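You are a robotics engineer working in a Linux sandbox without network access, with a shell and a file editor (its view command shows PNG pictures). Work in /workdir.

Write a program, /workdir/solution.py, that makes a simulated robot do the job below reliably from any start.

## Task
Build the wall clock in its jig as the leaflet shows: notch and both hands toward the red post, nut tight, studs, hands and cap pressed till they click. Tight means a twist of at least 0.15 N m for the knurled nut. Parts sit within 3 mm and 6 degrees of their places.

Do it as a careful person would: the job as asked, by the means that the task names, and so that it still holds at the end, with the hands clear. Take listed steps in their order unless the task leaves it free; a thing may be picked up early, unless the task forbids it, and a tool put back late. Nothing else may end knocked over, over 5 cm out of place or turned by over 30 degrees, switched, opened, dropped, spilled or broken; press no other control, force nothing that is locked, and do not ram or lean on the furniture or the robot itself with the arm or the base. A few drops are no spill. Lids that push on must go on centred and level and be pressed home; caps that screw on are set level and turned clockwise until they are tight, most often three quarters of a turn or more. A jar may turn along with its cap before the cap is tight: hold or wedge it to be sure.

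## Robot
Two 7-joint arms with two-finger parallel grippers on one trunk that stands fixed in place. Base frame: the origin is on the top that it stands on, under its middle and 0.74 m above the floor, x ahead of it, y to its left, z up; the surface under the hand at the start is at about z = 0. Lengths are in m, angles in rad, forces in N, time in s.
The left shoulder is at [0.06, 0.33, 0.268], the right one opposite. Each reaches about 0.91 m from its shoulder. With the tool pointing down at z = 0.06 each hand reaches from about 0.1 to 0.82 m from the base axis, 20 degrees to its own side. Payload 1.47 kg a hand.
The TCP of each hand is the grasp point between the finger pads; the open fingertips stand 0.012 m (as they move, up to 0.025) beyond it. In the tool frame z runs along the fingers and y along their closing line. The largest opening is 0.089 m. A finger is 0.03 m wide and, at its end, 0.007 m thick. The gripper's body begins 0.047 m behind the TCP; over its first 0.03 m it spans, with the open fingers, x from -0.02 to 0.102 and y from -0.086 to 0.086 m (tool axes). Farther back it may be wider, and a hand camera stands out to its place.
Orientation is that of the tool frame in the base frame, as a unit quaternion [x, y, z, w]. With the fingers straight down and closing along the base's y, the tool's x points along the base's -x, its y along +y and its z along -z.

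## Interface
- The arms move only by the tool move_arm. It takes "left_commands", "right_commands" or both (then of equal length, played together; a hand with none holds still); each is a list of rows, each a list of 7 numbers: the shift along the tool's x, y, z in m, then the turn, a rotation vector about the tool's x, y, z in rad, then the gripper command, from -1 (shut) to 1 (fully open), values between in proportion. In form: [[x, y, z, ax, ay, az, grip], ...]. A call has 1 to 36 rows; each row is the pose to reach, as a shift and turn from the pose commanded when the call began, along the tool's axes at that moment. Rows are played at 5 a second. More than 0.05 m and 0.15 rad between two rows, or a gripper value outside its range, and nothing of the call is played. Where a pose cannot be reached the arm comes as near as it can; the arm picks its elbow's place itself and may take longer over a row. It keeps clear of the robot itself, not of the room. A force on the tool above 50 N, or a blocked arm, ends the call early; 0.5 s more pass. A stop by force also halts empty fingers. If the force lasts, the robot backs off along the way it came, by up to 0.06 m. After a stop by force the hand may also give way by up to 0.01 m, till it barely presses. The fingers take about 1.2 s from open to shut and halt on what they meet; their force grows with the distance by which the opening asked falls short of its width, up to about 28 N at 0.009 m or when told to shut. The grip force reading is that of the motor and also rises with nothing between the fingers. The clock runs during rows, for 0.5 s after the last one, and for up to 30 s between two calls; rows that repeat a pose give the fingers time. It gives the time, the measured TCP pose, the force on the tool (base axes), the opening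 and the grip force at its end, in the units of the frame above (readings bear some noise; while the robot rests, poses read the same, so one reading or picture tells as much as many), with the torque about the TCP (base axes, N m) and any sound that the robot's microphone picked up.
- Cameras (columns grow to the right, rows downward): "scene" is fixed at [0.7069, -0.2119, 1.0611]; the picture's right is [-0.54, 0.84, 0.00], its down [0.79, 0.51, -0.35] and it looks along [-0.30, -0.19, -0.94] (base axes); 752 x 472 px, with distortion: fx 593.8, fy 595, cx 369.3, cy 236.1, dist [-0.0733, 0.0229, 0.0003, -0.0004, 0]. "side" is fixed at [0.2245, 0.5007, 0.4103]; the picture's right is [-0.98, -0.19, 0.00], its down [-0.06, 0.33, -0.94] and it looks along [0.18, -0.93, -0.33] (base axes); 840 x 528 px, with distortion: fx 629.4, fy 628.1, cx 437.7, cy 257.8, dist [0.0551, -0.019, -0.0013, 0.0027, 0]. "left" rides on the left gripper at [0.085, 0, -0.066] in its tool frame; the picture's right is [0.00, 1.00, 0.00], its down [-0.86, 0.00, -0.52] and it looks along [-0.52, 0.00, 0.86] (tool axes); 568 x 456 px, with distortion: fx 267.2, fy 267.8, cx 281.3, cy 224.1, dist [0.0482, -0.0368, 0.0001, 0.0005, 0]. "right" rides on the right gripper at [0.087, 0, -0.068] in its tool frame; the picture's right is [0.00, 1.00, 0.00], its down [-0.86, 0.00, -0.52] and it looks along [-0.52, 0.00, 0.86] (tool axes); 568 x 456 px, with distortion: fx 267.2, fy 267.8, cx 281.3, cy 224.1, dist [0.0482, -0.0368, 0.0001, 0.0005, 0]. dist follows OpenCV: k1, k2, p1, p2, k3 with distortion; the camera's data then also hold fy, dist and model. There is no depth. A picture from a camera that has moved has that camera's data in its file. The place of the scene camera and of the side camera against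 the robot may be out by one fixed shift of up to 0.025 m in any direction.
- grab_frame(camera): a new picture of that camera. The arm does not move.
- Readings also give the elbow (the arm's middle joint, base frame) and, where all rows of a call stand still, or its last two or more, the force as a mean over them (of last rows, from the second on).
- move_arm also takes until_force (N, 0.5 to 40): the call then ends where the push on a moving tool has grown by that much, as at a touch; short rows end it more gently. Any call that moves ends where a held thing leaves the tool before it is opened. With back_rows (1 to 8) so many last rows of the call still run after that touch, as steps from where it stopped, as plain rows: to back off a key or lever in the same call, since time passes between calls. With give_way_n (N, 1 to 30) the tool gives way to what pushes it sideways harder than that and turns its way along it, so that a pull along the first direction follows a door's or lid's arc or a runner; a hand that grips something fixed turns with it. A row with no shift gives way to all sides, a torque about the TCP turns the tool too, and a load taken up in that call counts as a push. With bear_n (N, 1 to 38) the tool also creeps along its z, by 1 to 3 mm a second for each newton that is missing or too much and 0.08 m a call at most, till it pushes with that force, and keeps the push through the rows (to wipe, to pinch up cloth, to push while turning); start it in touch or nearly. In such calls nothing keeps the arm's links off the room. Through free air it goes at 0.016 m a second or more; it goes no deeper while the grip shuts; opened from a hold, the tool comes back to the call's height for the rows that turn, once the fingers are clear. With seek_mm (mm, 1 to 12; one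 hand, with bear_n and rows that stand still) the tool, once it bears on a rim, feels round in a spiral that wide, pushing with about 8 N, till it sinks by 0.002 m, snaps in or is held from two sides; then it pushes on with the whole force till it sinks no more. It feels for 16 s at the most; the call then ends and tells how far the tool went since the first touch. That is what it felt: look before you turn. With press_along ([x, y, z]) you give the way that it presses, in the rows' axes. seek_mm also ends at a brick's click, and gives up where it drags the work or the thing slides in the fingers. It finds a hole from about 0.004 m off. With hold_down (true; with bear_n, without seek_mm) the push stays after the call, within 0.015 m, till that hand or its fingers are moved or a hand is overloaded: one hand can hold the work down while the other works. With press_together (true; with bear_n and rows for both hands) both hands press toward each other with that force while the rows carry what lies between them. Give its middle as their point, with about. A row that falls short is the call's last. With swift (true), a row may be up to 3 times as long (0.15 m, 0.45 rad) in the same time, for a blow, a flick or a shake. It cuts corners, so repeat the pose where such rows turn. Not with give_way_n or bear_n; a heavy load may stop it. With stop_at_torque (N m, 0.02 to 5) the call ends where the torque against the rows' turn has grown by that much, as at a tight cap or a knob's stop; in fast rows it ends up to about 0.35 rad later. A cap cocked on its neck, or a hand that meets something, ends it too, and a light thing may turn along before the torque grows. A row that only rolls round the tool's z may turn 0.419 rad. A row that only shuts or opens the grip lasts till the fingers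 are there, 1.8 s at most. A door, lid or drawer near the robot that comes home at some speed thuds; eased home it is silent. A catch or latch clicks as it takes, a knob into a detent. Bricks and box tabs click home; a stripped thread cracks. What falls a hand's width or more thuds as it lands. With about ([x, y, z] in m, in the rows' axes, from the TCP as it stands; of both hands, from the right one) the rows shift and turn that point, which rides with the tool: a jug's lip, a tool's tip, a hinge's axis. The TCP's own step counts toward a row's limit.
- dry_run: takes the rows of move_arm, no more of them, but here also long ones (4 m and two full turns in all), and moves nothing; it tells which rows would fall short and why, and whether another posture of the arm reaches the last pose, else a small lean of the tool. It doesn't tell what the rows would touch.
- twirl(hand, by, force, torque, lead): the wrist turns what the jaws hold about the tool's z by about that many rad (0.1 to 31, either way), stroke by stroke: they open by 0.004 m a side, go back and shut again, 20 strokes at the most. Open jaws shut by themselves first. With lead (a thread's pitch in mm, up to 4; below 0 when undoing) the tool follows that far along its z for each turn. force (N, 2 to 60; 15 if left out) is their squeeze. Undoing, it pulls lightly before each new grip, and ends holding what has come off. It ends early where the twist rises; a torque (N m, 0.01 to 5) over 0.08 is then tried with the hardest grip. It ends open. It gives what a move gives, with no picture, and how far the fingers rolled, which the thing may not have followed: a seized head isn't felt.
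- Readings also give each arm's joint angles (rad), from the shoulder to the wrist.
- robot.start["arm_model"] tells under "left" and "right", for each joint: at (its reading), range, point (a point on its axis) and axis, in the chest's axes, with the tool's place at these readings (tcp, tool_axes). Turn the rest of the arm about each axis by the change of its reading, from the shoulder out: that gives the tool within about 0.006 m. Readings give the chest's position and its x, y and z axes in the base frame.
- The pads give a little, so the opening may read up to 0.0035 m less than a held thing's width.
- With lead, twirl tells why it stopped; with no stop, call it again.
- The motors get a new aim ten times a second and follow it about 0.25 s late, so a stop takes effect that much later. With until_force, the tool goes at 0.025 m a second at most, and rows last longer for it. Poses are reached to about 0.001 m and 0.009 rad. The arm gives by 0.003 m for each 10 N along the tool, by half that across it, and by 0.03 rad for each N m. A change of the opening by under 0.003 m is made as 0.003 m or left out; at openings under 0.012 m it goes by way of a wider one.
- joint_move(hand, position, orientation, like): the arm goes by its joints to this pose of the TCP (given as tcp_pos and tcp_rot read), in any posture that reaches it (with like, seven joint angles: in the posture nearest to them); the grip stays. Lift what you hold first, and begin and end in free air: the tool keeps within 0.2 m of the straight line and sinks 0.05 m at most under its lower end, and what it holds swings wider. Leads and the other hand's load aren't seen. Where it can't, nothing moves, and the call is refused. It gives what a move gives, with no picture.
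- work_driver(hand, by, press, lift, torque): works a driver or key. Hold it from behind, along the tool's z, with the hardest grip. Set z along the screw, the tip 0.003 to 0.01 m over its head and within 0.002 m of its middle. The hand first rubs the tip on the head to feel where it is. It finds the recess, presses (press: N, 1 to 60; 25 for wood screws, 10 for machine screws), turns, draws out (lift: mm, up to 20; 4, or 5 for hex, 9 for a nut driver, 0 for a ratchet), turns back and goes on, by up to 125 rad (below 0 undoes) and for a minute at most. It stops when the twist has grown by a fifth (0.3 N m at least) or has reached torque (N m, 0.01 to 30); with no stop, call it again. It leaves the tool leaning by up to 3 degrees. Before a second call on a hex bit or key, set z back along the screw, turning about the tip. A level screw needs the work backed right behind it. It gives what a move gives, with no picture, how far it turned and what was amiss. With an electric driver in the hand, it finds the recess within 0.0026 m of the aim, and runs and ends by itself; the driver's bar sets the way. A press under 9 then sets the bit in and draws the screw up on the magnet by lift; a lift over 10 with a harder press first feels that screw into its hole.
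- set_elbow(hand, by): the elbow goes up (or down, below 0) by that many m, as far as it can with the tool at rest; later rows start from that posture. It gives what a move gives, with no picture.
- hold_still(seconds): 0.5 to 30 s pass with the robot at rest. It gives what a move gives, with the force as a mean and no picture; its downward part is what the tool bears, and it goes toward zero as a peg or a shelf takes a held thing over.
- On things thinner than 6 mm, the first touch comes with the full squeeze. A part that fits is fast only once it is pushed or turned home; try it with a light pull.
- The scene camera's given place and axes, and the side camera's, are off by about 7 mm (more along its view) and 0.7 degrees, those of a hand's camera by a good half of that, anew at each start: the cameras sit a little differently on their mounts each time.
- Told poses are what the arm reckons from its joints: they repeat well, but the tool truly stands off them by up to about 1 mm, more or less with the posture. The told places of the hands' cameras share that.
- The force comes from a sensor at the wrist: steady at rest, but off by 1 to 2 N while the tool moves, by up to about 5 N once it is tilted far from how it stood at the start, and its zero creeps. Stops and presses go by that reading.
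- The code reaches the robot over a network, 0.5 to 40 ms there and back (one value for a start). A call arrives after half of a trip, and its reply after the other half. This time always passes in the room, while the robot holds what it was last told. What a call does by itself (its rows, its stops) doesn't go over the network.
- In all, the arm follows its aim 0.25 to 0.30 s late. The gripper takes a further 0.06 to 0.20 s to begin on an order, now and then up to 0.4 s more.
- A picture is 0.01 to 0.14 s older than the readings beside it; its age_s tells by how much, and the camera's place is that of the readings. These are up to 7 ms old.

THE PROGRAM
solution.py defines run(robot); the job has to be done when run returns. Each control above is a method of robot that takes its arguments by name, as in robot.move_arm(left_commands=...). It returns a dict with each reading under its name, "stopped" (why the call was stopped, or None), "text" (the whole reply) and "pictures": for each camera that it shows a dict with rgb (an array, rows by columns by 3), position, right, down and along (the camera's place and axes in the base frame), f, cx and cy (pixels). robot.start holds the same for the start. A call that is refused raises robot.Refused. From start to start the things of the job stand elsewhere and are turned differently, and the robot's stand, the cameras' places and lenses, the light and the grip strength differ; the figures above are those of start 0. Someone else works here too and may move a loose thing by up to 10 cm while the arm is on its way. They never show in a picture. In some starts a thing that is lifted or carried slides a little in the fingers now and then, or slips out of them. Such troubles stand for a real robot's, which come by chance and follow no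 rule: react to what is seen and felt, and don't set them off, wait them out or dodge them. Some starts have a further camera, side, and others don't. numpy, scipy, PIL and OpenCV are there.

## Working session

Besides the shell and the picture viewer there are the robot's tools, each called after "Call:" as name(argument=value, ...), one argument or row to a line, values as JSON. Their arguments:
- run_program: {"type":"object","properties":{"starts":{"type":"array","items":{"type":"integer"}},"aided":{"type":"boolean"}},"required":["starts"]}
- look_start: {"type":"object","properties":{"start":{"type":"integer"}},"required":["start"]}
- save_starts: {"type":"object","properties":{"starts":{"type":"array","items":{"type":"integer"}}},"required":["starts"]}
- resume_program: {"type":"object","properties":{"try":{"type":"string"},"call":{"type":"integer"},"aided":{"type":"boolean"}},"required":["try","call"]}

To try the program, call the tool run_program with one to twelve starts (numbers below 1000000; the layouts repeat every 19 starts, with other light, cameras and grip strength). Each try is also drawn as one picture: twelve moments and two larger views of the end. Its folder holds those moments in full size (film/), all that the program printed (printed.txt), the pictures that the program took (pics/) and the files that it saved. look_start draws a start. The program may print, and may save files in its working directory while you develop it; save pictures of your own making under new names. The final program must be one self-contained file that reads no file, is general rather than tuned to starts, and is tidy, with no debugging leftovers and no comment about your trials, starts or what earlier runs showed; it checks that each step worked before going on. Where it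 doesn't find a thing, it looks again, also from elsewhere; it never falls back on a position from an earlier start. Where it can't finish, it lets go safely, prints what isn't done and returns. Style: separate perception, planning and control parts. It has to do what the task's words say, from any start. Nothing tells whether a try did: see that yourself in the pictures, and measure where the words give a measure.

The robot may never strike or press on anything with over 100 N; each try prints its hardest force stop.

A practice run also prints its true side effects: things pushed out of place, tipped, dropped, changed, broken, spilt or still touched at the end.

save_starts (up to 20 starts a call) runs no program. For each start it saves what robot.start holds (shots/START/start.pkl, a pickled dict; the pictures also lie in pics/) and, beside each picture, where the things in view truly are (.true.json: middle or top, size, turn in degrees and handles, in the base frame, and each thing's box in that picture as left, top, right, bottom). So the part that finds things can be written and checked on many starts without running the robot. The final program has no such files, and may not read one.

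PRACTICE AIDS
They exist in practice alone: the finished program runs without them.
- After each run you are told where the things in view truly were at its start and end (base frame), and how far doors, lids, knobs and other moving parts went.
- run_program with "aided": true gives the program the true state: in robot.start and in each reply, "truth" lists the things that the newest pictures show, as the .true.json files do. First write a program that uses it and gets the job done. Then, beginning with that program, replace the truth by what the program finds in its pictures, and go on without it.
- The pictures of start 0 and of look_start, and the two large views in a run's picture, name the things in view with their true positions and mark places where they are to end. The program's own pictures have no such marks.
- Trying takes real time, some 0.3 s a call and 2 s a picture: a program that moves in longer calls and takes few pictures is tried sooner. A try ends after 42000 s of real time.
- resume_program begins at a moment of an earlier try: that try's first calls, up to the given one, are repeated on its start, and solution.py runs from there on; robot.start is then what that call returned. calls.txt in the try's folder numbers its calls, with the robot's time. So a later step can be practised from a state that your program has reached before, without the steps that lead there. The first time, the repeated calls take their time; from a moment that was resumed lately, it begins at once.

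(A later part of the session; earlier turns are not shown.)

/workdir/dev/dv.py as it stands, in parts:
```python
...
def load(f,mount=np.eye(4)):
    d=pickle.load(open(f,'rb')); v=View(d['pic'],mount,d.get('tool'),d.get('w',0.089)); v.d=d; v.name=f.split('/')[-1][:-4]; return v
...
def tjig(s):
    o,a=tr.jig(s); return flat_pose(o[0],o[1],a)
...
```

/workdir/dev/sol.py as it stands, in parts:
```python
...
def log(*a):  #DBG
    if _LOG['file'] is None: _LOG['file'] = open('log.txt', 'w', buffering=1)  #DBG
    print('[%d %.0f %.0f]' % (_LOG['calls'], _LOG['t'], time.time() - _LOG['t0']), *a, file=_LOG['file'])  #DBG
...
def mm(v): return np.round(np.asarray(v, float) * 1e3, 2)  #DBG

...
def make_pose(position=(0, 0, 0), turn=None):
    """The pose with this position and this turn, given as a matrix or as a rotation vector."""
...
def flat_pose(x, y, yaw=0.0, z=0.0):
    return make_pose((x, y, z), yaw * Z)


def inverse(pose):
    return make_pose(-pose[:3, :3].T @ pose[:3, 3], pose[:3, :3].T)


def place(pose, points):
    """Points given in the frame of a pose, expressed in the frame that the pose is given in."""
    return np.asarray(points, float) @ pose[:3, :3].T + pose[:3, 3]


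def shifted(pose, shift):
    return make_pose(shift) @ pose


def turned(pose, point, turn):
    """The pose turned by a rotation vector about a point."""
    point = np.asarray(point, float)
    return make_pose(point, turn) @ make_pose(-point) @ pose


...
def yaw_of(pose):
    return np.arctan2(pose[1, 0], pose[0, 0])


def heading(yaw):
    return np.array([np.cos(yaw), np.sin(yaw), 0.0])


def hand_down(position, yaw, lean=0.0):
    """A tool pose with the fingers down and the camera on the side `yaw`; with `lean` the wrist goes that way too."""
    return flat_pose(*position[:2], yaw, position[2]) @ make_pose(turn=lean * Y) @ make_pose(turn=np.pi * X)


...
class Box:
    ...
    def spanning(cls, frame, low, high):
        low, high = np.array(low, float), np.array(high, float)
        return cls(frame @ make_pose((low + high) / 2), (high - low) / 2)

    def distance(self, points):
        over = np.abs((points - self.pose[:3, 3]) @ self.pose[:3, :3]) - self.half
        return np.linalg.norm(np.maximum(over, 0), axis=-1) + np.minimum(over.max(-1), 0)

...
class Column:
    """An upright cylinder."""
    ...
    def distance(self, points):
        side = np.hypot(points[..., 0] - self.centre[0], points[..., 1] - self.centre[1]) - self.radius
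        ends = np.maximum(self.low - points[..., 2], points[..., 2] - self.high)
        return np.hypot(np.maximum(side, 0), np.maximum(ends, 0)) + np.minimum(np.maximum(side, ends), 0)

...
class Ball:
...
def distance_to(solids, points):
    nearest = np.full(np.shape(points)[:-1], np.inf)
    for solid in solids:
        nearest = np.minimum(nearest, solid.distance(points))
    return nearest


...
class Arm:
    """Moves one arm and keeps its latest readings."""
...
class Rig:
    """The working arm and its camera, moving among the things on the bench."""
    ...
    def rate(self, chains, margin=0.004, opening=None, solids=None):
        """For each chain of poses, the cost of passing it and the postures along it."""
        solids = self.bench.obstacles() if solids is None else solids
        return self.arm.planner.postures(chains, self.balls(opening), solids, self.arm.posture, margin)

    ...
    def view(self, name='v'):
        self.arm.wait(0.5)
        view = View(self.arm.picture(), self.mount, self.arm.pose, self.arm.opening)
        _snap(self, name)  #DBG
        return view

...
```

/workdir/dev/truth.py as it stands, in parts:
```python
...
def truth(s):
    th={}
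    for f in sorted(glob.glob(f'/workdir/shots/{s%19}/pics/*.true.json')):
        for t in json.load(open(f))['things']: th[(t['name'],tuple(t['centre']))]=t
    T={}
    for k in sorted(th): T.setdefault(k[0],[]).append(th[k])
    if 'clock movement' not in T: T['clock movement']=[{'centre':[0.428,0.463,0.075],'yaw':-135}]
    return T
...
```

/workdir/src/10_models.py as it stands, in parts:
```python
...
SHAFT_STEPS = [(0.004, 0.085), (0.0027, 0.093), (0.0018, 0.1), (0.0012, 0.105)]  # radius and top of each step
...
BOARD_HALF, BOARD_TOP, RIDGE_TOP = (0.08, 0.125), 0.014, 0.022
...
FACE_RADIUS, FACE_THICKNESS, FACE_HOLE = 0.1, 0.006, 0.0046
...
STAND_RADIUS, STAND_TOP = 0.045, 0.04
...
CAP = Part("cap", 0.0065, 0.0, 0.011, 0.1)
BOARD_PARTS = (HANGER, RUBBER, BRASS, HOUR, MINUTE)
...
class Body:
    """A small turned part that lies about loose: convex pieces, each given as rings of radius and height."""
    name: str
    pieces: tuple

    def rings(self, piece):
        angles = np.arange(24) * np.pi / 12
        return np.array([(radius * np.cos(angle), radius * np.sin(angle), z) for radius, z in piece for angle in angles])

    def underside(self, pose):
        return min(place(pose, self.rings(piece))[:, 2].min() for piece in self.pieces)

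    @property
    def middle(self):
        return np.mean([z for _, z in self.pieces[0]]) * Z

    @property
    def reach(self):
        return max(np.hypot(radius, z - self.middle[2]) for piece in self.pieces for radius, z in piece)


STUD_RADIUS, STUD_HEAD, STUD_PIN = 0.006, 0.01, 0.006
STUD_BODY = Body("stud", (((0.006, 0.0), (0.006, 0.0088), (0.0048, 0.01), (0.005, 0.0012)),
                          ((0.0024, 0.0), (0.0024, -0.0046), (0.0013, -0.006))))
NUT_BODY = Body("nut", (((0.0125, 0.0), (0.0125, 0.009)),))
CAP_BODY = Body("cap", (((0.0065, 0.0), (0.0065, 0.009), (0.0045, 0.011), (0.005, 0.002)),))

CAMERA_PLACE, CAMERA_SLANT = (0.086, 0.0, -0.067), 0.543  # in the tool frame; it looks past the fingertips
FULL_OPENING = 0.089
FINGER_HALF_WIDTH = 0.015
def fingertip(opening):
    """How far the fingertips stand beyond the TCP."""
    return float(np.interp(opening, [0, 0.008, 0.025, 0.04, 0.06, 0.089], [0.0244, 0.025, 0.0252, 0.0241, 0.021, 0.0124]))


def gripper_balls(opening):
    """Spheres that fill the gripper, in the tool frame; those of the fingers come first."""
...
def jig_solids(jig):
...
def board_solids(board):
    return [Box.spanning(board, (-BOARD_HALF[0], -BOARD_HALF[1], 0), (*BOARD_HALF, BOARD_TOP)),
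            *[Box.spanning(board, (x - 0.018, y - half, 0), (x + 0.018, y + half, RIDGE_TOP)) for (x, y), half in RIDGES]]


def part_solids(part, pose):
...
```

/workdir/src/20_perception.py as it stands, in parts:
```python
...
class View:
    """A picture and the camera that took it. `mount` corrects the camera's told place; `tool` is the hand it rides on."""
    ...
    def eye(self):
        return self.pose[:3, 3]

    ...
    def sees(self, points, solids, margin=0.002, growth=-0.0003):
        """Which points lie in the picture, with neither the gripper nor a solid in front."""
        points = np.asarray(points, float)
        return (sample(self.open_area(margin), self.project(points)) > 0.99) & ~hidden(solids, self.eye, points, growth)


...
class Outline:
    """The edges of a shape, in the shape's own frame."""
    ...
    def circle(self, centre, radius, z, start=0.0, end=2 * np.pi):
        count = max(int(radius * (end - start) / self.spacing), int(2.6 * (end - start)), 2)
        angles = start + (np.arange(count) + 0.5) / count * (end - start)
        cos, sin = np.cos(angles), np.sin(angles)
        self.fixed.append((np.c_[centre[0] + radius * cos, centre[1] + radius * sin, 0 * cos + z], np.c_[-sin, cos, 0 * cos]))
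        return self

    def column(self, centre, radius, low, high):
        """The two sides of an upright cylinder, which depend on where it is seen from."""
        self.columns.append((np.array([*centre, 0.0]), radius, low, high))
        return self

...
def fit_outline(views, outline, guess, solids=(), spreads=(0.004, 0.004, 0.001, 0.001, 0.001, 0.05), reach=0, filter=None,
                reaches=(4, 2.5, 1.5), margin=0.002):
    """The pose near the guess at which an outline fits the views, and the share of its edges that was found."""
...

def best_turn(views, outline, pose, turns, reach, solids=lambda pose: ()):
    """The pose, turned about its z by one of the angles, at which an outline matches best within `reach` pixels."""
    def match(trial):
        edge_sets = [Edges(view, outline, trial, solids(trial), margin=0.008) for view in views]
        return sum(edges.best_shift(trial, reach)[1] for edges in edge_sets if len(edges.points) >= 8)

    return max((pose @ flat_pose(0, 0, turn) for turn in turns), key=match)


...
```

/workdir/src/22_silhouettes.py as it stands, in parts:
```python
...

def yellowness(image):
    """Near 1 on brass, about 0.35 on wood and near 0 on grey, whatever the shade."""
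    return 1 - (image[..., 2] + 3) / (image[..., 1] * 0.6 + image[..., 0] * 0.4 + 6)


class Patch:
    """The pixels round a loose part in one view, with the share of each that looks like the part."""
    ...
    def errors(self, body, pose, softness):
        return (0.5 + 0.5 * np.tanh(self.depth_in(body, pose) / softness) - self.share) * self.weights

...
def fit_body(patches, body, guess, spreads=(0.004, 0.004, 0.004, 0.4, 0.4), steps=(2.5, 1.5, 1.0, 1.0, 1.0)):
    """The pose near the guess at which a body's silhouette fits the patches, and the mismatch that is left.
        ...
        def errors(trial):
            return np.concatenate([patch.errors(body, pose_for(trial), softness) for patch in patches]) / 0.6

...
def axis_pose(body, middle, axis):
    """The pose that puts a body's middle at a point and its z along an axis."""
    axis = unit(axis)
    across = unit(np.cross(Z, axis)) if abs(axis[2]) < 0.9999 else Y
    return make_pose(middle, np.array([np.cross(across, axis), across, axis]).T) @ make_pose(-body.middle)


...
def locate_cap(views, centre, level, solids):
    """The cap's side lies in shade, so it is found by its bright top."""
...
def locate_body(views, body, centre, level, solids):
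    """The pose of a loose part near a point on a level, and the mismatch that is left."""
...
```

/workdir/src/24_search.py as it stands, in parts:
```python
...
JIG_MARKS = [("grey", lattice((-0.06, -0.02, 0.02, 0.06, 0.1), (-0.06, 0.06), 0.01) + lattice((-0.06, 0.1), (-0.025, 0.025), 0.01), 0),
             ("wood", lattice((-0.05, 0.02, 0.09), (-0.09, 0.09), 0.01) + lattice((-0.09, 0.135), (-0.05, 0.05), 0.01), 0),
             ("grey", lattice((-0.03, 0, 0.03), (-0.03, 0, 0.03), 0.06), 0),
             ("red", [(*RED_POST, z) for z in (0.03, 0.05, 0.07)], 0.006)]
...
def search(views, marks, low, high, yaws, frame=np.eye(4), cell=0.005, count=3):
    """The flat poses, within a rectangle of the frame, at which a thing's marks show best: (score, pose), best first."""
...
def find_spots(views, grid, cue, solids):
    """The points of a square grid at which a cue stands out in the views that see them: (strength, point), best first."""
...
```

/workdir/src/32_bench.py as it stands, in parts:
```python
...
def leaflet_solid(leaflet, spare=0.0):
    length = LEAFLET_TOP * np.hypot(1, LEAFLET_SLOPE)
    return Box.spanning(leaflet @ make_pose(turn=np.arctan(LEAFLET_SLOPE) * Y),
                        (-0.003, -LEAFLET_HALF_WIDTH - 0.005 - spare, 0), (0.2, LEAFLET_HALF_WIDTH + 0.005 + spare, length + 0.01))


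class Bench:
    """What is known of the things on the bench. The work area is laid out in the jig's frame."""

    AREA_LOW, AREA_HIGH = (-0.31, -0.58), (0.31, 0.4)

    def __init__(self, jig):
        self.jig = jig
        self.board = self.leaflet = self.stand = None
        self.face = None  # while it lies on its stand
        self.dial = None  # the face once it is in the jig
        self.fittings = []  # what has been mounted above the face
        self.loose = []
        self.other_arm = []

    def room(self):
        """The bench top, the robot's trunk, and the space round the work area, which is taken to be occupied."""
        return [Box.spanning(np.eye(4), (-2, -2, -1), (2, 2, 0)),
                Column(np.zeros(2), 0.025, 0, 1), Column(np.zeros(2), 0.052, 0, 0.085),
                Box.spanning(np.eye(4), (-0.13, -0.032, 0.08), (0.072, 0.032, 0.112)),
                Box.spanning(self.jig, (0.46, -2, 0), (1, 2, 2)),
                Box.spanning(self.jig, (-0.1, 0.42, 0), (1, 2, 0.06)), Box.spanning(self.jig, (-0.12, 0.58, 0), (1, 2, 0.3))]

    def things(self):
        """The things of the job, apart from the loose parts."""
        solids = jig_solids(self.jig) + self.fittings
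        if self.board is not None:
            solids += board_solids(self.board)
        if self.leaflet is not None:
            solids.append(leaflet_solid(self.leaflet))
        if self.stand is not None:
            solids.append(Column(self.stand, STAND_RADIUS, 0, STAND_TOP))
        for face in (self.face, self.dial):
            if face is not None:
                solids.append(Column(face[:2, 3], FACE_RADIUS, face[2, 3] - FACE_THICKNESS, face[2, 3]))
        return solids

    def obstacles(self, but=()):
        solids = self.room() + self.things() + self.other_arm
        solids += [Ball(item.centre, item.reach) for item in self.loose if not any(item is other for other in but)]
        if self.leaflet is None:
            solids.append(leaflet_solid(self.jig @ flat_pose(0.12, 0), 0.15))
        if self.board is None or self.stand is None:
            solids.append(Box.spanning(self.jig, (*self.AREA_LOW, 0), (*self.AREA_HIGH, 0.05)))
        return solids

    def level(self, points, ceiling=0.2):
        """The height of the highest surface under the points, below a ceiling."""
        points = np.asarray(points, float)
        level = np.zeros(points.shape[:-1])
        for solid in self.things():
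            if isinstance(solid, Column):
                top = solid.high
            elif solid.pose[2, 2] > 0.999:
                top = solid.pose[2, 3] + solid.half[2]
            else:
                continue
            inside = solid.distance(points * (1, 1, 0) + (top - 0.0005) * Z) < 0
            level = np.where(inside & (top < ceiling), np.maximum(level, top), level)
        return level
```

```bash
cd /workdir
python3 - <<'EOF'
p='src/10_models.py'; s=open(p).read()
s=s.replace('''    @property
    def middle(self):
        return np.mean([z for _, z in self.pieces[0]]) * Z
''','''    @property
    def width(self):
        return 2 * max(radius for radius, _ in self.pieces[0])

    @property
    def height(self):
        return max(z for _, z in self.pieces[0])

    @property
    def middle(self):
        return self.height / 2 * Z
''')
s=s.replace("STUD_RADIUS, STUD_HEAD, STUD_PIN = 0.006, 0.01, 0.006\n","STUD_PIN = 0.006\n")
s=s.replace('''CAMERA_PLACE, CAMERA_SLANT''','''

@dataclass(eq=False)
class Item:
    """A loose part and where it lies."""
    body: Body
    pose: np.ndarray

    @property
    def centre(self):
        return place(self.pose, self.body.middle)

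    @property
    def axis(self):
        return self.pose[:3, 2]

    @property
    def ball(self):
        return Ball(self.centre, self.body.reach)


CAMERA_PLACE, CAMERA_SLANT''',1).replace(")),))\n\n\n\n@dataclass(eq",")),))\n\n\n@dataclass(eq")
open(p,'w').write(s)

p='src/20_perception.py'; s=open(p).read()
s=s.replace('''def best_turn(''','''def locate_shaft(views, guess, stack, solids):
    """The shaft's foot, from the steps that stand out above the parts stacked on it, and the share of edges found."""
    outline, steps, low = Outline(0.0008), [], stack
    for radius, top in SHAFT_STEPS:
        if top > low + 0.002:
            outline.column((0, 0), radius, max(low, top - 0.012) + 0.0007, top - 0.0007).circle((0, 0), radius, top)
            steps.append(Column(guess[:2, 3], radius, low, top))
            low = top
    return fit_outline(views, outline, guess, [*solids, *steps], (0.0015, 0.0015, 0.0007, 1e-6, 1e-6, 1e-6), 4, reaches=(2.5, 1.5, 1.5))


def best_turn(''')
open(p,'w').write(s)

p='src/22_silhouettes.py'; s=open(p).read()
s+='''def relocate_item(views, item, solids):
    """The pose of a loose part in new views if it still lies about where it did, and the mismatch; None if unseen."""
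    patches = [patch for patch in (Patch(view, item.body, item.centre, solids) for view in views) if patch.usable]
    if not patches:
        return None
    if item.body is CAP_BODY:
        return locate_cap([patch.view for patch in patches], item.centre, item.pose[2, 3], solids)
    lying = item.body is STUD_BODY and abs(item.axis[2]) < 0.9
    return fit_body(patches, item.body, item.pose, (0.001, 0.001, 0.0005, 0.1 if lying else 0.01, 0.01))


'''
open(p,'w').write(s)

p='src/24_search.py'; s=open(p).read()
s+='''def find_items(views, grid, solids, wanted, known):
    """Those of the wanted bodies that the views show on the surface of the grid, apart from the known items."""
    wanted, found = list(wanted), []
    for cue, height, bodies in ((brass_cue, 0.006, (STUD_BODY, NUT_BODY)), (cap_cue, CAP.height, (CAP_BODY,))):
        if not any(body in wanted for body in bodies):
            continue
        for _, spot in find_spots(views, grid + height * Z, cue, solids)[:18]:
            if distance_to([item.ball for item in known + found], spot) < 0.004:
                continue
            nearest = sorted((view for view in views if view.sees(spot[None], solids, 0.006, 0.002)[0]),
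                             key=lambda view: np.linalg.norm(view.eye - spot))[:3]
            fits = [(*locate_body(nearest, body, spot, spot[2] - height, solids), body) for body in bodies]
            pose, mismatch, body = min(fits, key=lambda fit: fit[1])
            item = Item(body, pose)
            if mismatch < MISMATCH_LIMIT and body in wanted and distance_to([item.ball for item in known + found], item.centre) > 0:
                log('found', body.name, mm(item.centre), item.axis, mismatch)  #DBG
                found.append(item)
                wanted.remove(body)
                if not any(body in wanted for body in bodies):
                    break
    return found


'''
open(p,'w').write(s)
p='src/22_silhouettes.py'; s=open(p).read()
s=s.replace('''def yellowness(''','''MISMATCH_LIMIT = 0.2


def yellowness(''',1)
open(p,'w').write(s)

p='src/32_bench.py'; s=open(p).read()
s=s[:s.index('class Bench:')]+'''class Bench:
    """What is known of the things on the bench. The work area is laid out in the jig's frame."""

    AREA_LOW, AREA_HIGH = (-0.31, -0.58), (0.31, 0.4)

    def __init__(self, jig):
        self.jig = self.shaft = jig
        self.board = self.leaflet = self.stand = None
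        self.face = None  # while it lies on its stand
        self.dial = None  # the face once it is in the jig
        self.fittings = []  # solids of what has been mounted above the face
        self.waiting = {}  # poses of the parts that came on the board
        self.loose = []
        self.reserved = []  # space that loose parts have to stay out of
        self.other_arm = []

    def room(self):
        """The bench top, the robot's trunk, and the space round the work area, which is taken to be occupied."""
        return [Box.spanning(np.eye(4), (-2, -2, -1), (2, 2, 0)),
                Column(np.zeros(2), 0.025, 0, 1), Column(np.zeros(2), 0.052, 0, 0.085),
                Box.spanning(np.eye(4), (-0.13, -0.032, 0.08), (0.072, 0.032, 0.112)),
                Box.spanning(self.jig, (0.46, -2, 0), (1, 2, 2)),
                Box.spanning(self.jig, (-0.1, 0.42, 0), (1, 2, 0.06)), Box.spanning(self.jig, (-0.12, 0.58, 0), (1, 2, 0.3))]

    def things(self, but=None):
        """The things of the job, apart from the loose parts."""
        solids = jig_solids(self.jig) + self.fittings
        solids += [solid for part, pose in self.waiting.items() if part is not but for solid in part_solids(part, pose)]
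        if self.board is not None:
            solids += board_solids(self.board)
        if self.leaflet is not None:
            solids.append(leaflet_solid(self.leaflet))
        if self.stand is not None:
            solids.append(Column(self.stand, STAND_RADIUS, 0, STAND_TOP))
        for face in (self.face, self.dial):
            if face is not None and face is not but:
                solids.append(Column(face[:2, 3], FACE_RADIUS, face[2, 3] - FACE_THICKNESS, face[2, 3]))
        return solids

    def obstacles(self, but=None):
        solids = self.room() + self.things(but) + self.other_arm + [item.ball for item in self.loose if item is not but]
        if self.leaflet is None:
            solids.append(leaflet_solid(self.jig @ flat_pose(0.12, 0), 0.15))
        if self.board is None or self.stand is None:
            solids.append(Box.spanning(self.jig, (*self.AREA_LOW, 0), (*self.AREA_HIGH, 0.05)))
        return solids

    def level(self, points):
        """The height of the surface on which a loose part would lie at these points."""
        points = np.asarray(points, float)
        level = np.zeros(points.shape[:-1])
        for solid in jig_solids(self.jig)[:1] + (board_solids(self.board)[:1] if self.board is not None else []):
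            inside = solid.distance(points * (1, 1, 0) + solid.pose[2, 3] * Z) < 0
            level = np.where(inside, 2 * solid.half[2], level)
        return level

    def surface(self, cell, low=AREA_LOW, high=AREA_HIGH):
        """A grid of points on the surfaces of a part of the work area."""
        steps = [np.arange(start, end, cell) for start, end in zip(low, high)]
        grid = place(self.jig, np.stack(np.meshgrid(*steps, [0.0], indexing="ij"), -1)[:, :, 0])
        grid[..., 2] = self.level(grid)
        return grid

    def in_the_way(self, item):
        """Whether a loose part lies where the face would hinder its pick, or where the hand has to pass."""
        room = 0.17 if item.body is STUD_BODY else 0.135
        return (np.linalg.norm((item.centre - self.jig[:3, 3])[:2]) < room
                or distance_to(self.reserved, item.centre) < item.body.reach + 0.006)

    def free_spots(self, near, shoulder):
        """Open spots on the bench top, within easy reach, at which to put a loose part down; the nearest first."""
        spots = self.surface(0.02, (-0.24, -0.52), (0.3, 0.36)).reshape(-1, 3)
        solids = self.obstacles()[1:] + [Column(shoulder, 0.068, 0, 1)]
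        reach = np.linalg.norm((spots - shoulder)[:, :2], axis=1)
        spots = spots[(distance_to(solids + self.reserved, spots + 0.008 * Z) > 0.042) & (distance_to(solids, spots + 0.17 * Z) > 0.11)
                      & (np.linalg.norm(spots - self.jig[:3, 3], axis=1) > 0.19) & (reach > 0.27) & (reach < 0.72)]
        return spots[np.argsort(np.linalg.norm(spots - near, axis=1))]


'''
open(p,'w').write(s)
EOF
cat > src/34_grasps.py <<'EOF'
# ----------------------------------------------------------------------------------------------------------------------
# Grasps
# ----------------------------------------------------------------------------------------------------------------------

TIP = fingertip(0.015)
ALL_ROUND = np.arange(12) * np.pi / 6
STUD_OFFSET = -0.0115  # a stud is held at the pads' edge, so that its pin stands clear of the fingers


@dataclass
class Grasp:
    tool: np.ndarray
    opening: float
    cost: float = 0.0

    def back(self, distance):
        return self.tool @ make_pose(-distance * Z)

    def chain(self):
        """Above the part, and at the part with enough lift for the clearance from its support not to count."""
        return [self.back(0.04), shifted(self.tool, 0.0025 * Z)]


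def fingers_at(point, yaw, lean=0.0, offset=0.0):
    """The tool pose that has a point between the fingertips, `offset` from their middle toward the camera."""
    return hand_down(point, yaw, lean) @ make_pose((-offset, 0, -TIP))


def lowest_corner(tool):
    return place(tool, [(-FINGER_HALF_WIDTH, 0, TIP), (FINGER_HALF_WIDTH, 0, TIP)])[:, 2].min()


def mounting_grasps(item, level):
    """The grasps in which a loose part can be mounted; there are none if it lies the wrong way."""
    foot = item.centre * (1, 1, 0) + (level + 0.001) * Z
    if item.body is STUD_BODY:
        tools = [fingers_at(foot, np.arctan2(item.axis[1], item.axis[0]), 0, STUD_OFFSET)] if abs(item.axis[2]) < 0.15 else []
    else:
        tools = [fingers_at(foot + 0.0015 * (item.body is CAP_BODY) * Z, yaw) for yaw in ALL_ROUND] if item.axis[2] > 0.98 else []
    return [Grasp(tool, item.body.width + 0.01) for tool in tools]


def shifting_grasps(item, level, gap, solids, count=60):
    """The best grasps of any kind, the jaws open by `gap` more than the part is wide, that keep the gripper clear."""
    body, upright = item.body, abs(item.axis[2]) > 0.97
    along = np.arctan2(item.axis[1], item.axis[0])
    turns = np.arange(48) * np.pi / 24 if upright else np.array([0, -0.2, 0.2, -0.4, 0.4] if body is STUD_BODY else [0.0])
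    spins = np.array([turned(np.eye(4), item.centre, turn * Z) for turn in turns])
    touch_line = place(item.pose, np.linspace(0, body.height, 21)[:, None] * Z)
    best_offset = STUD_OFFSET if upright and body is STUD_BODY else 0.0
    tools, costs = [], []
    for yaw, lean, offset, lift in itertools.product([0.0] if upright else [along, along + np.pi], np.arange(-3, 4) * 0.3,
                                                     (0, -0.006, 0.006, -0.0105, 0.0105, -0.013, 0.013), (0.001, 0.003, 0.005)):
        tool = fingers_at(item.centre, yaw, lean, offset)
        tool = tool @ make_pose(Z * (lowest_corner(tool) - level - lift) / np.cos(lean))
        x, _, z = place(inverse(tool), touch_line).T
        hold = body.height * np.mean((np.abs(x) < FINGER_HALF_WIDTH - 0.002) & (z < TIP - 0.002))
        if hold > 0.0035:
            tools.append(spins @ tool)
            costs.append(0.8 * abs(lean) + 25 * abs(offset - best_offset) + 150 * max(0.007 - hold, 0) + 2 * np.abs(turns) * (not upright))
    if not tools:
        return []
    tools, costs, balls = np.concatenate(tools), np.concatenate(costs), gripper_balls(body.width + gap)
    centres = np.einsum("nab,mb->nma", tools[:, :3, :3], balls[:, :3]) + tools[:, None, :3, 3] + 0.0025 * Z
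    clearance = (distance_to([solid for solid in solids if solid.distance(item.centre) < 0.3], centres) - balls[:, 3]).min(1)
    costs += 400 * np.maximum(0.003 - clearance, 0)
    chosen = {}
    for index in np.argsort(costs):
        if clearance[index] > 0.0002:
            chosen.setdefault(tuple(np.round(2.5 * tools[index, :3, ::2]).flat), Grasp(tools[index], body.width + gap, costs[index]))
    return list(chosen.values())[:count]


def setting_down(body, held):
    """Tool poses, best first, that set a part down at the origin so that it comes to rest the right way."""
    options = []
    for lean in np.arange(-23, 19) * 0.05:
        tool = hand_down(np.zeros(3), 0.0, lean)
        tool = shifted(tool, -place(tool @ held, body.middle))
        underside, upness = body.underside(tool @ held), np.arccos(abs((tool @ held)[2, 2]))
        floor = min(underside, lowest_corner(tool))
        tilt = max(np.pi / 2 - upness - 0.45 * (abs(held[2, 2]) > 0.8), 0) if body is STUD_BODY else upness
        options.append((6 * tilt + 150 * (underside - floor), shifted(tool, -floor * Z)))
    return [tool for _, tool in sorted(options, key=lambda option: option[0])[:2]]


def level_hand(position, yaw):
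    """A tool pose with the fingers level, coming from the side `yaw`, and the camera on top."""
    return hand_down(position, yaw + np.pi, -np.pi / 2)


@dataclass
class Pinch:
    """A way to take the face by its rim: at an angle from the notch, with the tool's y up (1) or down (-1)."""
    angle: float
    side: int

    OPENING, DEPTH, PITCH, TILT, LIFT = 0.018, 0.016, np.radians(22), np.radians(8), 0.075

    def tool(self, face, pitch=0.0, depth=DEPTH):
        out, up = heading(self.angle), self.side * Z
        rim = out * FACE_RADIUS - FACE_THICKNESS / 2 * Z
        flat = make_pose(rim + out * (TIP - depth), np.array([np.cross(out, up), up, -out]).T)
        return face @ turned(flat, rim, pitch * np.cross(out, Z))

    def scoop(self, face, share):
        """The stand is too low for a level hand, so the hand comes in pitched and tips the face up to meet it."""
        out = heading(self.angle)
        tipped = face @ turned(np.eye(4), -out * STAND_RADIUS - FACE_THICKNESS * Z, share * self.TILT * np.cross(out, Z))
        return self.tool(tipped, (1 - share) * self.PITCH)

    def chain(self, face, seat):
        """From before the face on its stand to behind the face on its seat."""
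        lifted, over = shifted(face, self.LIFT * Z), shifted(seat, (face[2, 3] + self.LIFT - seat[2, 3]) * Z)
        halfway = flat_pose(*(lifted + over)[:2, 3] / 2, yaw_of(lifted + over), over[2, 3])
        return [self.tool(face, self.PITCH, -0.015), self.scoop(face, 0), self.scoop(face, 1),
                *[self.tool(pose) for pose in (lifted, halfway, over, seat)], self.tool(seat, depth=-0.02)]


def notch_hook(face, turn, height, side, flip):
    """The tool pose that has one finger of the jaws, open by 0.05, in the notch of a face turned on its stand."""
    return face @ flat_pose(0, 0, turn) @ hand_down((0.1095, side * 0.0285, fingertip(0.05) + height), flip)


class HoleSearch:
    """Works out how a held part is off from the places and heights at which it was stopped on its way down.

    Each barrier is given by the height of its top, its x in the part's frame and the play that the part has on it."""

    def __init__(self, barriers, spreads):
        self.barriers = sorted(barriers, reverse=True)
        random = np.random.default_rng(0)
        self.errors = random.normal(size=(4000, 3)) * spreads * random.choice([1, 2, 4], (4000, 1))
        self.weights = np.exp(-0.3 * np.linalg.norm(self.errors / np.maximum(spreads, 1e-9), axis=1))

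    def is_through(self, height):
        return height < self.barriers[-1][0] - 0.0025

    def chances(self, offsets):
        """For each barrier, error and offset (x, y, yaw), the chance of passing."""
        x, y, yaw = np.moveaxis(self.errors + np.asarray(offsets)[..., None, :], -1, 0)
        return np.array([0.5 + 0.47 * np.tanh((play + 0.0002 - np.hypot(x, y + arm * yaw)) / 0.0003) for _, arm, play in self.barriers])

    def stopped(self, offset, height):
        """Takes a stop into account and tells the offset to try next."""
        index = int(np.argmin([abs(top - height) for top, _, _ in self.barriers]))
        chances = self.chances(offset)
        self.weights = self.weights * chances[:index].prod(0) * (1 - chances[index])
        self.weights /= self.weights.sum()
        trials = -self.errors[np.random.default_rng(0).choice(len(self.errors), 150, p=self.weights)]
        return trials[np.argmax(self.chances(trials).prod(0) @ self.weights)]


def shaft_barriers(hole, seat):
    """The steps of the shaft that a part with this hole has to pass."""
    return [(top, 0.0, max(hole - radius, 0.0003)) for radius, top in SHAFT_STEPS if top > seat + 0.002]


EOF
python3 dev/build.py lib; cd dev; cat > off.py <<'EOF'
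from dv import *
def tp(t,dy=0,z=0): return flat_pose(t['centre'][0],t['centre'][1],np.radians(t['yaw']+dy),z)
class Fake:
    def __init__(s,k): s.start=pickle.load(open(f'/workdir/shots/{k}/start.pkl','rb'))
def world(k):
    T=tr.truth(k); b=Bench(tjig(k)); r=Fake(k)
    if k==16:
        vs=[View(p,tool=Arm(r,c).pose if c in('left','right') else None) for c,p in r.start['pictures'].items()]
        b.jig=b.shaft=max((search([v],JIG_MARKS,(-.1,-.85),(.9,.85),np.radians([-45,-135]))[0] for v in vs),key=lambda x:x[0])[1]
    arm=min((Arm(r,s) for s in ('left','right')),key=lambda a:np.linalg.norm(a.kinematics.shoulder-b.jig[:3,3]))
    b.board=tp(T['parts board'][0],90) if 'parts board' in T else b.jig@flat_pose(0,-.25)
    b.leaflet=tp(T['leaflet'][0],90)@flat_pose(-.0935,0) if 'leaflet' in T else b.jig@flat_pose(.2,0)
    b.face=tp(T['poured clock face'][0],90,.0465); b.stand=b.face[:2,3]
    b.waiting={p:b.board@flat_pose(*p.slot,RIDGE_TOP) for p in BOARD_PARTS}
    sh=arm.kinematics.shoulder*(1,-1,1); b.other_arm=[Column(sh,.1,0,.37)]
    for n,B in (('hour stud',STUD_BODY),('knurled nut',NUT_BODY),('white cap',CAP_BODY)):
        for t in T.get(n,[]):
            c=np.array(t['centre']); tl=np.radians(t['tilt']); y=np.radians(t['yaw'])
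            if B is NUT_BODY and tl>.3:
                so=[jig_solids(b.jig)[0],board_solids(b.board)[0]]; q=c*(1,1,0)+.005*Z; g=[distance_to(so,q+1e-4*a)-distance_to(so,q) for a in (X,Y)]; y=np.arctan2(g[1],g[0])
            ax=heading(y)*np.sin(tl)+Z*np.cos(tl)
            b.loose.append(Item(B,axis_pose(B,c+(.003*ax if B is STUD_BODY else 0),ax)))
    return Rig(arm,b)
EOF
cat > t22.py <<'EOF'
from off import *
for k in range(19):
    rig=world(k); b=rig.bench; out=[]; t0=time.time()
    for it in b.loose:
        lev=float(b.level(it.centre-.003*it.axis)); lev=.01 if it.centre[2]>.0145 and lev==0 else lev; so=b.obstacles(it); G=mounting_grasps(it,lev); tag=it.body.name+('*' if b.in_the_way(it) else '')
        c=min([x[0] for x in rig.rate([g.chain() for g in G],0.002,G[0].opening,so)]) if G else np.inf
        if c<3 and '*' not in tag: out.append('%s ok%.1f'%(tag,c)); continue
        for gap in (.008,.004,.002):
            G=shifting_grasps(it,lev,gap,so+rig.arm.planner.own_base)
            if not G: continue
            r=np.array([x[0] for x in rig.rate([g.chain() for g in G],0.0,G[0].opening,so)]); i=np.argmin(r+[g.cost for g in G])
            if np.isfinite(r[i]): break
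        if not G or not np.isfinite(r[i]): out.append('%s NONE(%d)%s'%(tag,len(G),mm(place(inverse(b.jig),it.centre)))); continue
        h=inverse(G[i].tool)@it.pose; D=setting_down(it.body,h)[0]
        out.append('%s gap%d c%.1f+%.1f lean%.0f off%.0f ->t%.0f drop%.0f'%(tag,gap*1e3,G[i].cost,r[i],np.degrees(np.arccos(-G[i].tool[2,2])),place(h,it.body.middle)[0]*1e3,np.degrees(np.arccos((D@h)[2,2])),it.body.underside(D@h)*1e3))
    print(k,len(b.free_spots(b.jig[:3,3],rig.arm.kinematics.shoulder)),' | '.join(o for o in out if 'ok0' not in o and not re.search(r'gap8 c0.[0-3]\+0.\d lean0 .*drop[01]',o)),'%.0fs'%(time.time()-t0),flush=True)
EOF
sed -i '1a import re' t22.py; timeout 570 python3 t22.py
```

```text
0 194 stud ok1.7 | stud* gap8 c0.0+0.6 lean0 off-0 ->t89 drop-0 | cap gap8 c0.5+0.7 lean17 off-10 ->t0 drop-0 2s
1 274 stud* gap8 c0.0+0.2 lean0 off0 ->t89 drop-0 2s
2 192 stud gap8 c1.1+0.6 lean34 off-13 ->t89 drop-0 | stud* NONE(0)[-16.43 108.29   5.9 ] | nut* gap8 c0.8+0.4 lean17 off11 ->t0 drop-0 2s
3 248 stud gap8 c1.4+0.8 lean52 off-10 ->t78 drop-0 1s
4 257 stud gap8 c0.1+1.6 lean0 off6 ->t89 drop-0 | stud ok1.3 | stud gap8 c0.0+0.8 lean0 off-0 ->t89 drop-0 | stud* gap4 c1.9+0.1 lean17 off11 ->t89 drop0 | nut* gap8 c0.6+0.1 lean17 off0 ->t0 drop2 1s
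5 241 stud gap8 c0.0+1.4 lean0 off0 ->t89 drop-0 | stud ok1.7 1s
6 229 stud ok1.8 | stud ok1.8 | cap ok1.4 0s
7 224 stud gap8 c0.5+0.9 lean17 off10 ->t89 drop0 | stud gap8 c2.5+0.6 lean52 off-11 ->t89 drop-0 | stud gap8 c1.4+0.7 lean52 off-11 ->t78 drop-0 | stud* gap8 c0.6+0.3 lean0 off11 ->t89 drop0 | cap ok1.7 1s
8 279 stud* gap8 c0.1+0.2 lean0 off6 ->t89 drop-0 1s
9 233 stud gap8 c0.5+0.5 lean17 off-10 ->t89 drop-0 | stud gap8 c0.1+1.3 lean0 off-6 ->t89 drop-0 | stud* gap8 c0.0+0.2 lean0 off-0 ->t89 drop-0 1s
10 185 stud ok1.3 | stud* gap8 c0.0+0.1 lean0 off0 ->t89 drop-0 | stud ok1.0 | stud* gap8 c0.9+0.2 lean0 off6 ->t89 drop0 1s
11 220 stud gap8 c0.6+1.5 lean0 off13 ->t89 drop-0 | stud gap8 c0.7+0.2 lean0 off-13 ->t89 drop-0 | stud gap8 c0.4+0.2 lean0 off-0 ->t89 drop0 1s
12 245 stud gap8 c0.5+0.6 lean17 off-11 ->t89 drop-0 | stud gap8 c0.5+0.7 lean17 off10 ->t89 drop-0 | stud* gap8 c0.3+0.2 lean0 off-10 ->t89 drop-0 | nut ok1.7 1s
13 172 stud* gap8 c0.5+0.4 lean17 off11 ->t89 drop-0 | stud* gap8 c0.5+0.3 lean17 off11 ->t89 drop0 | stud* gap8 c0.7+0.2 lean0 off-10 ->t114 drop-0 2s
14 265 stud gap8 c1.1+0.5 lean34 off-10 ->t89 drop0 | stud ok1.3 | stud* NONE(0)[ -1.28 -49.4   15.9 ] 1s
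15 229 stud* gap8 c0.7+0.2 lean0 off-6 ->t89 drop0 | stud* gap8 c0.3+0.2 lean0 off-10 ->t89 drop-0 | nut gap8 c1.5+0.4 lean52 off-13 ->t0 drop0 | cap ok1.6 1s
16 186 stud ok1.7 | stud* gap8 c0.0+0.1 lean0 off-0 ->t89 drop-0 | cap gap8 c1.1+0.3 lean52 off-11 ->t0 drop-0 2s
17 249 stud gap8 c1.5+0.8 lean52 off-13 ->t89 drop0 | stud* gap8 c0.7+0.1 lean0 off10 ->t89 drop0 | stud* gap8 c0.0+0.2 lean0 off0 ->t89 drop-0 | nut gap8 c0.9+0.5 lean34 off10 ->t26 drop-0 1s
18 248 stud ok1.8 | nut gap8 c0.3+0.2 lean0 off-11 ->t1 drop4 1s
```

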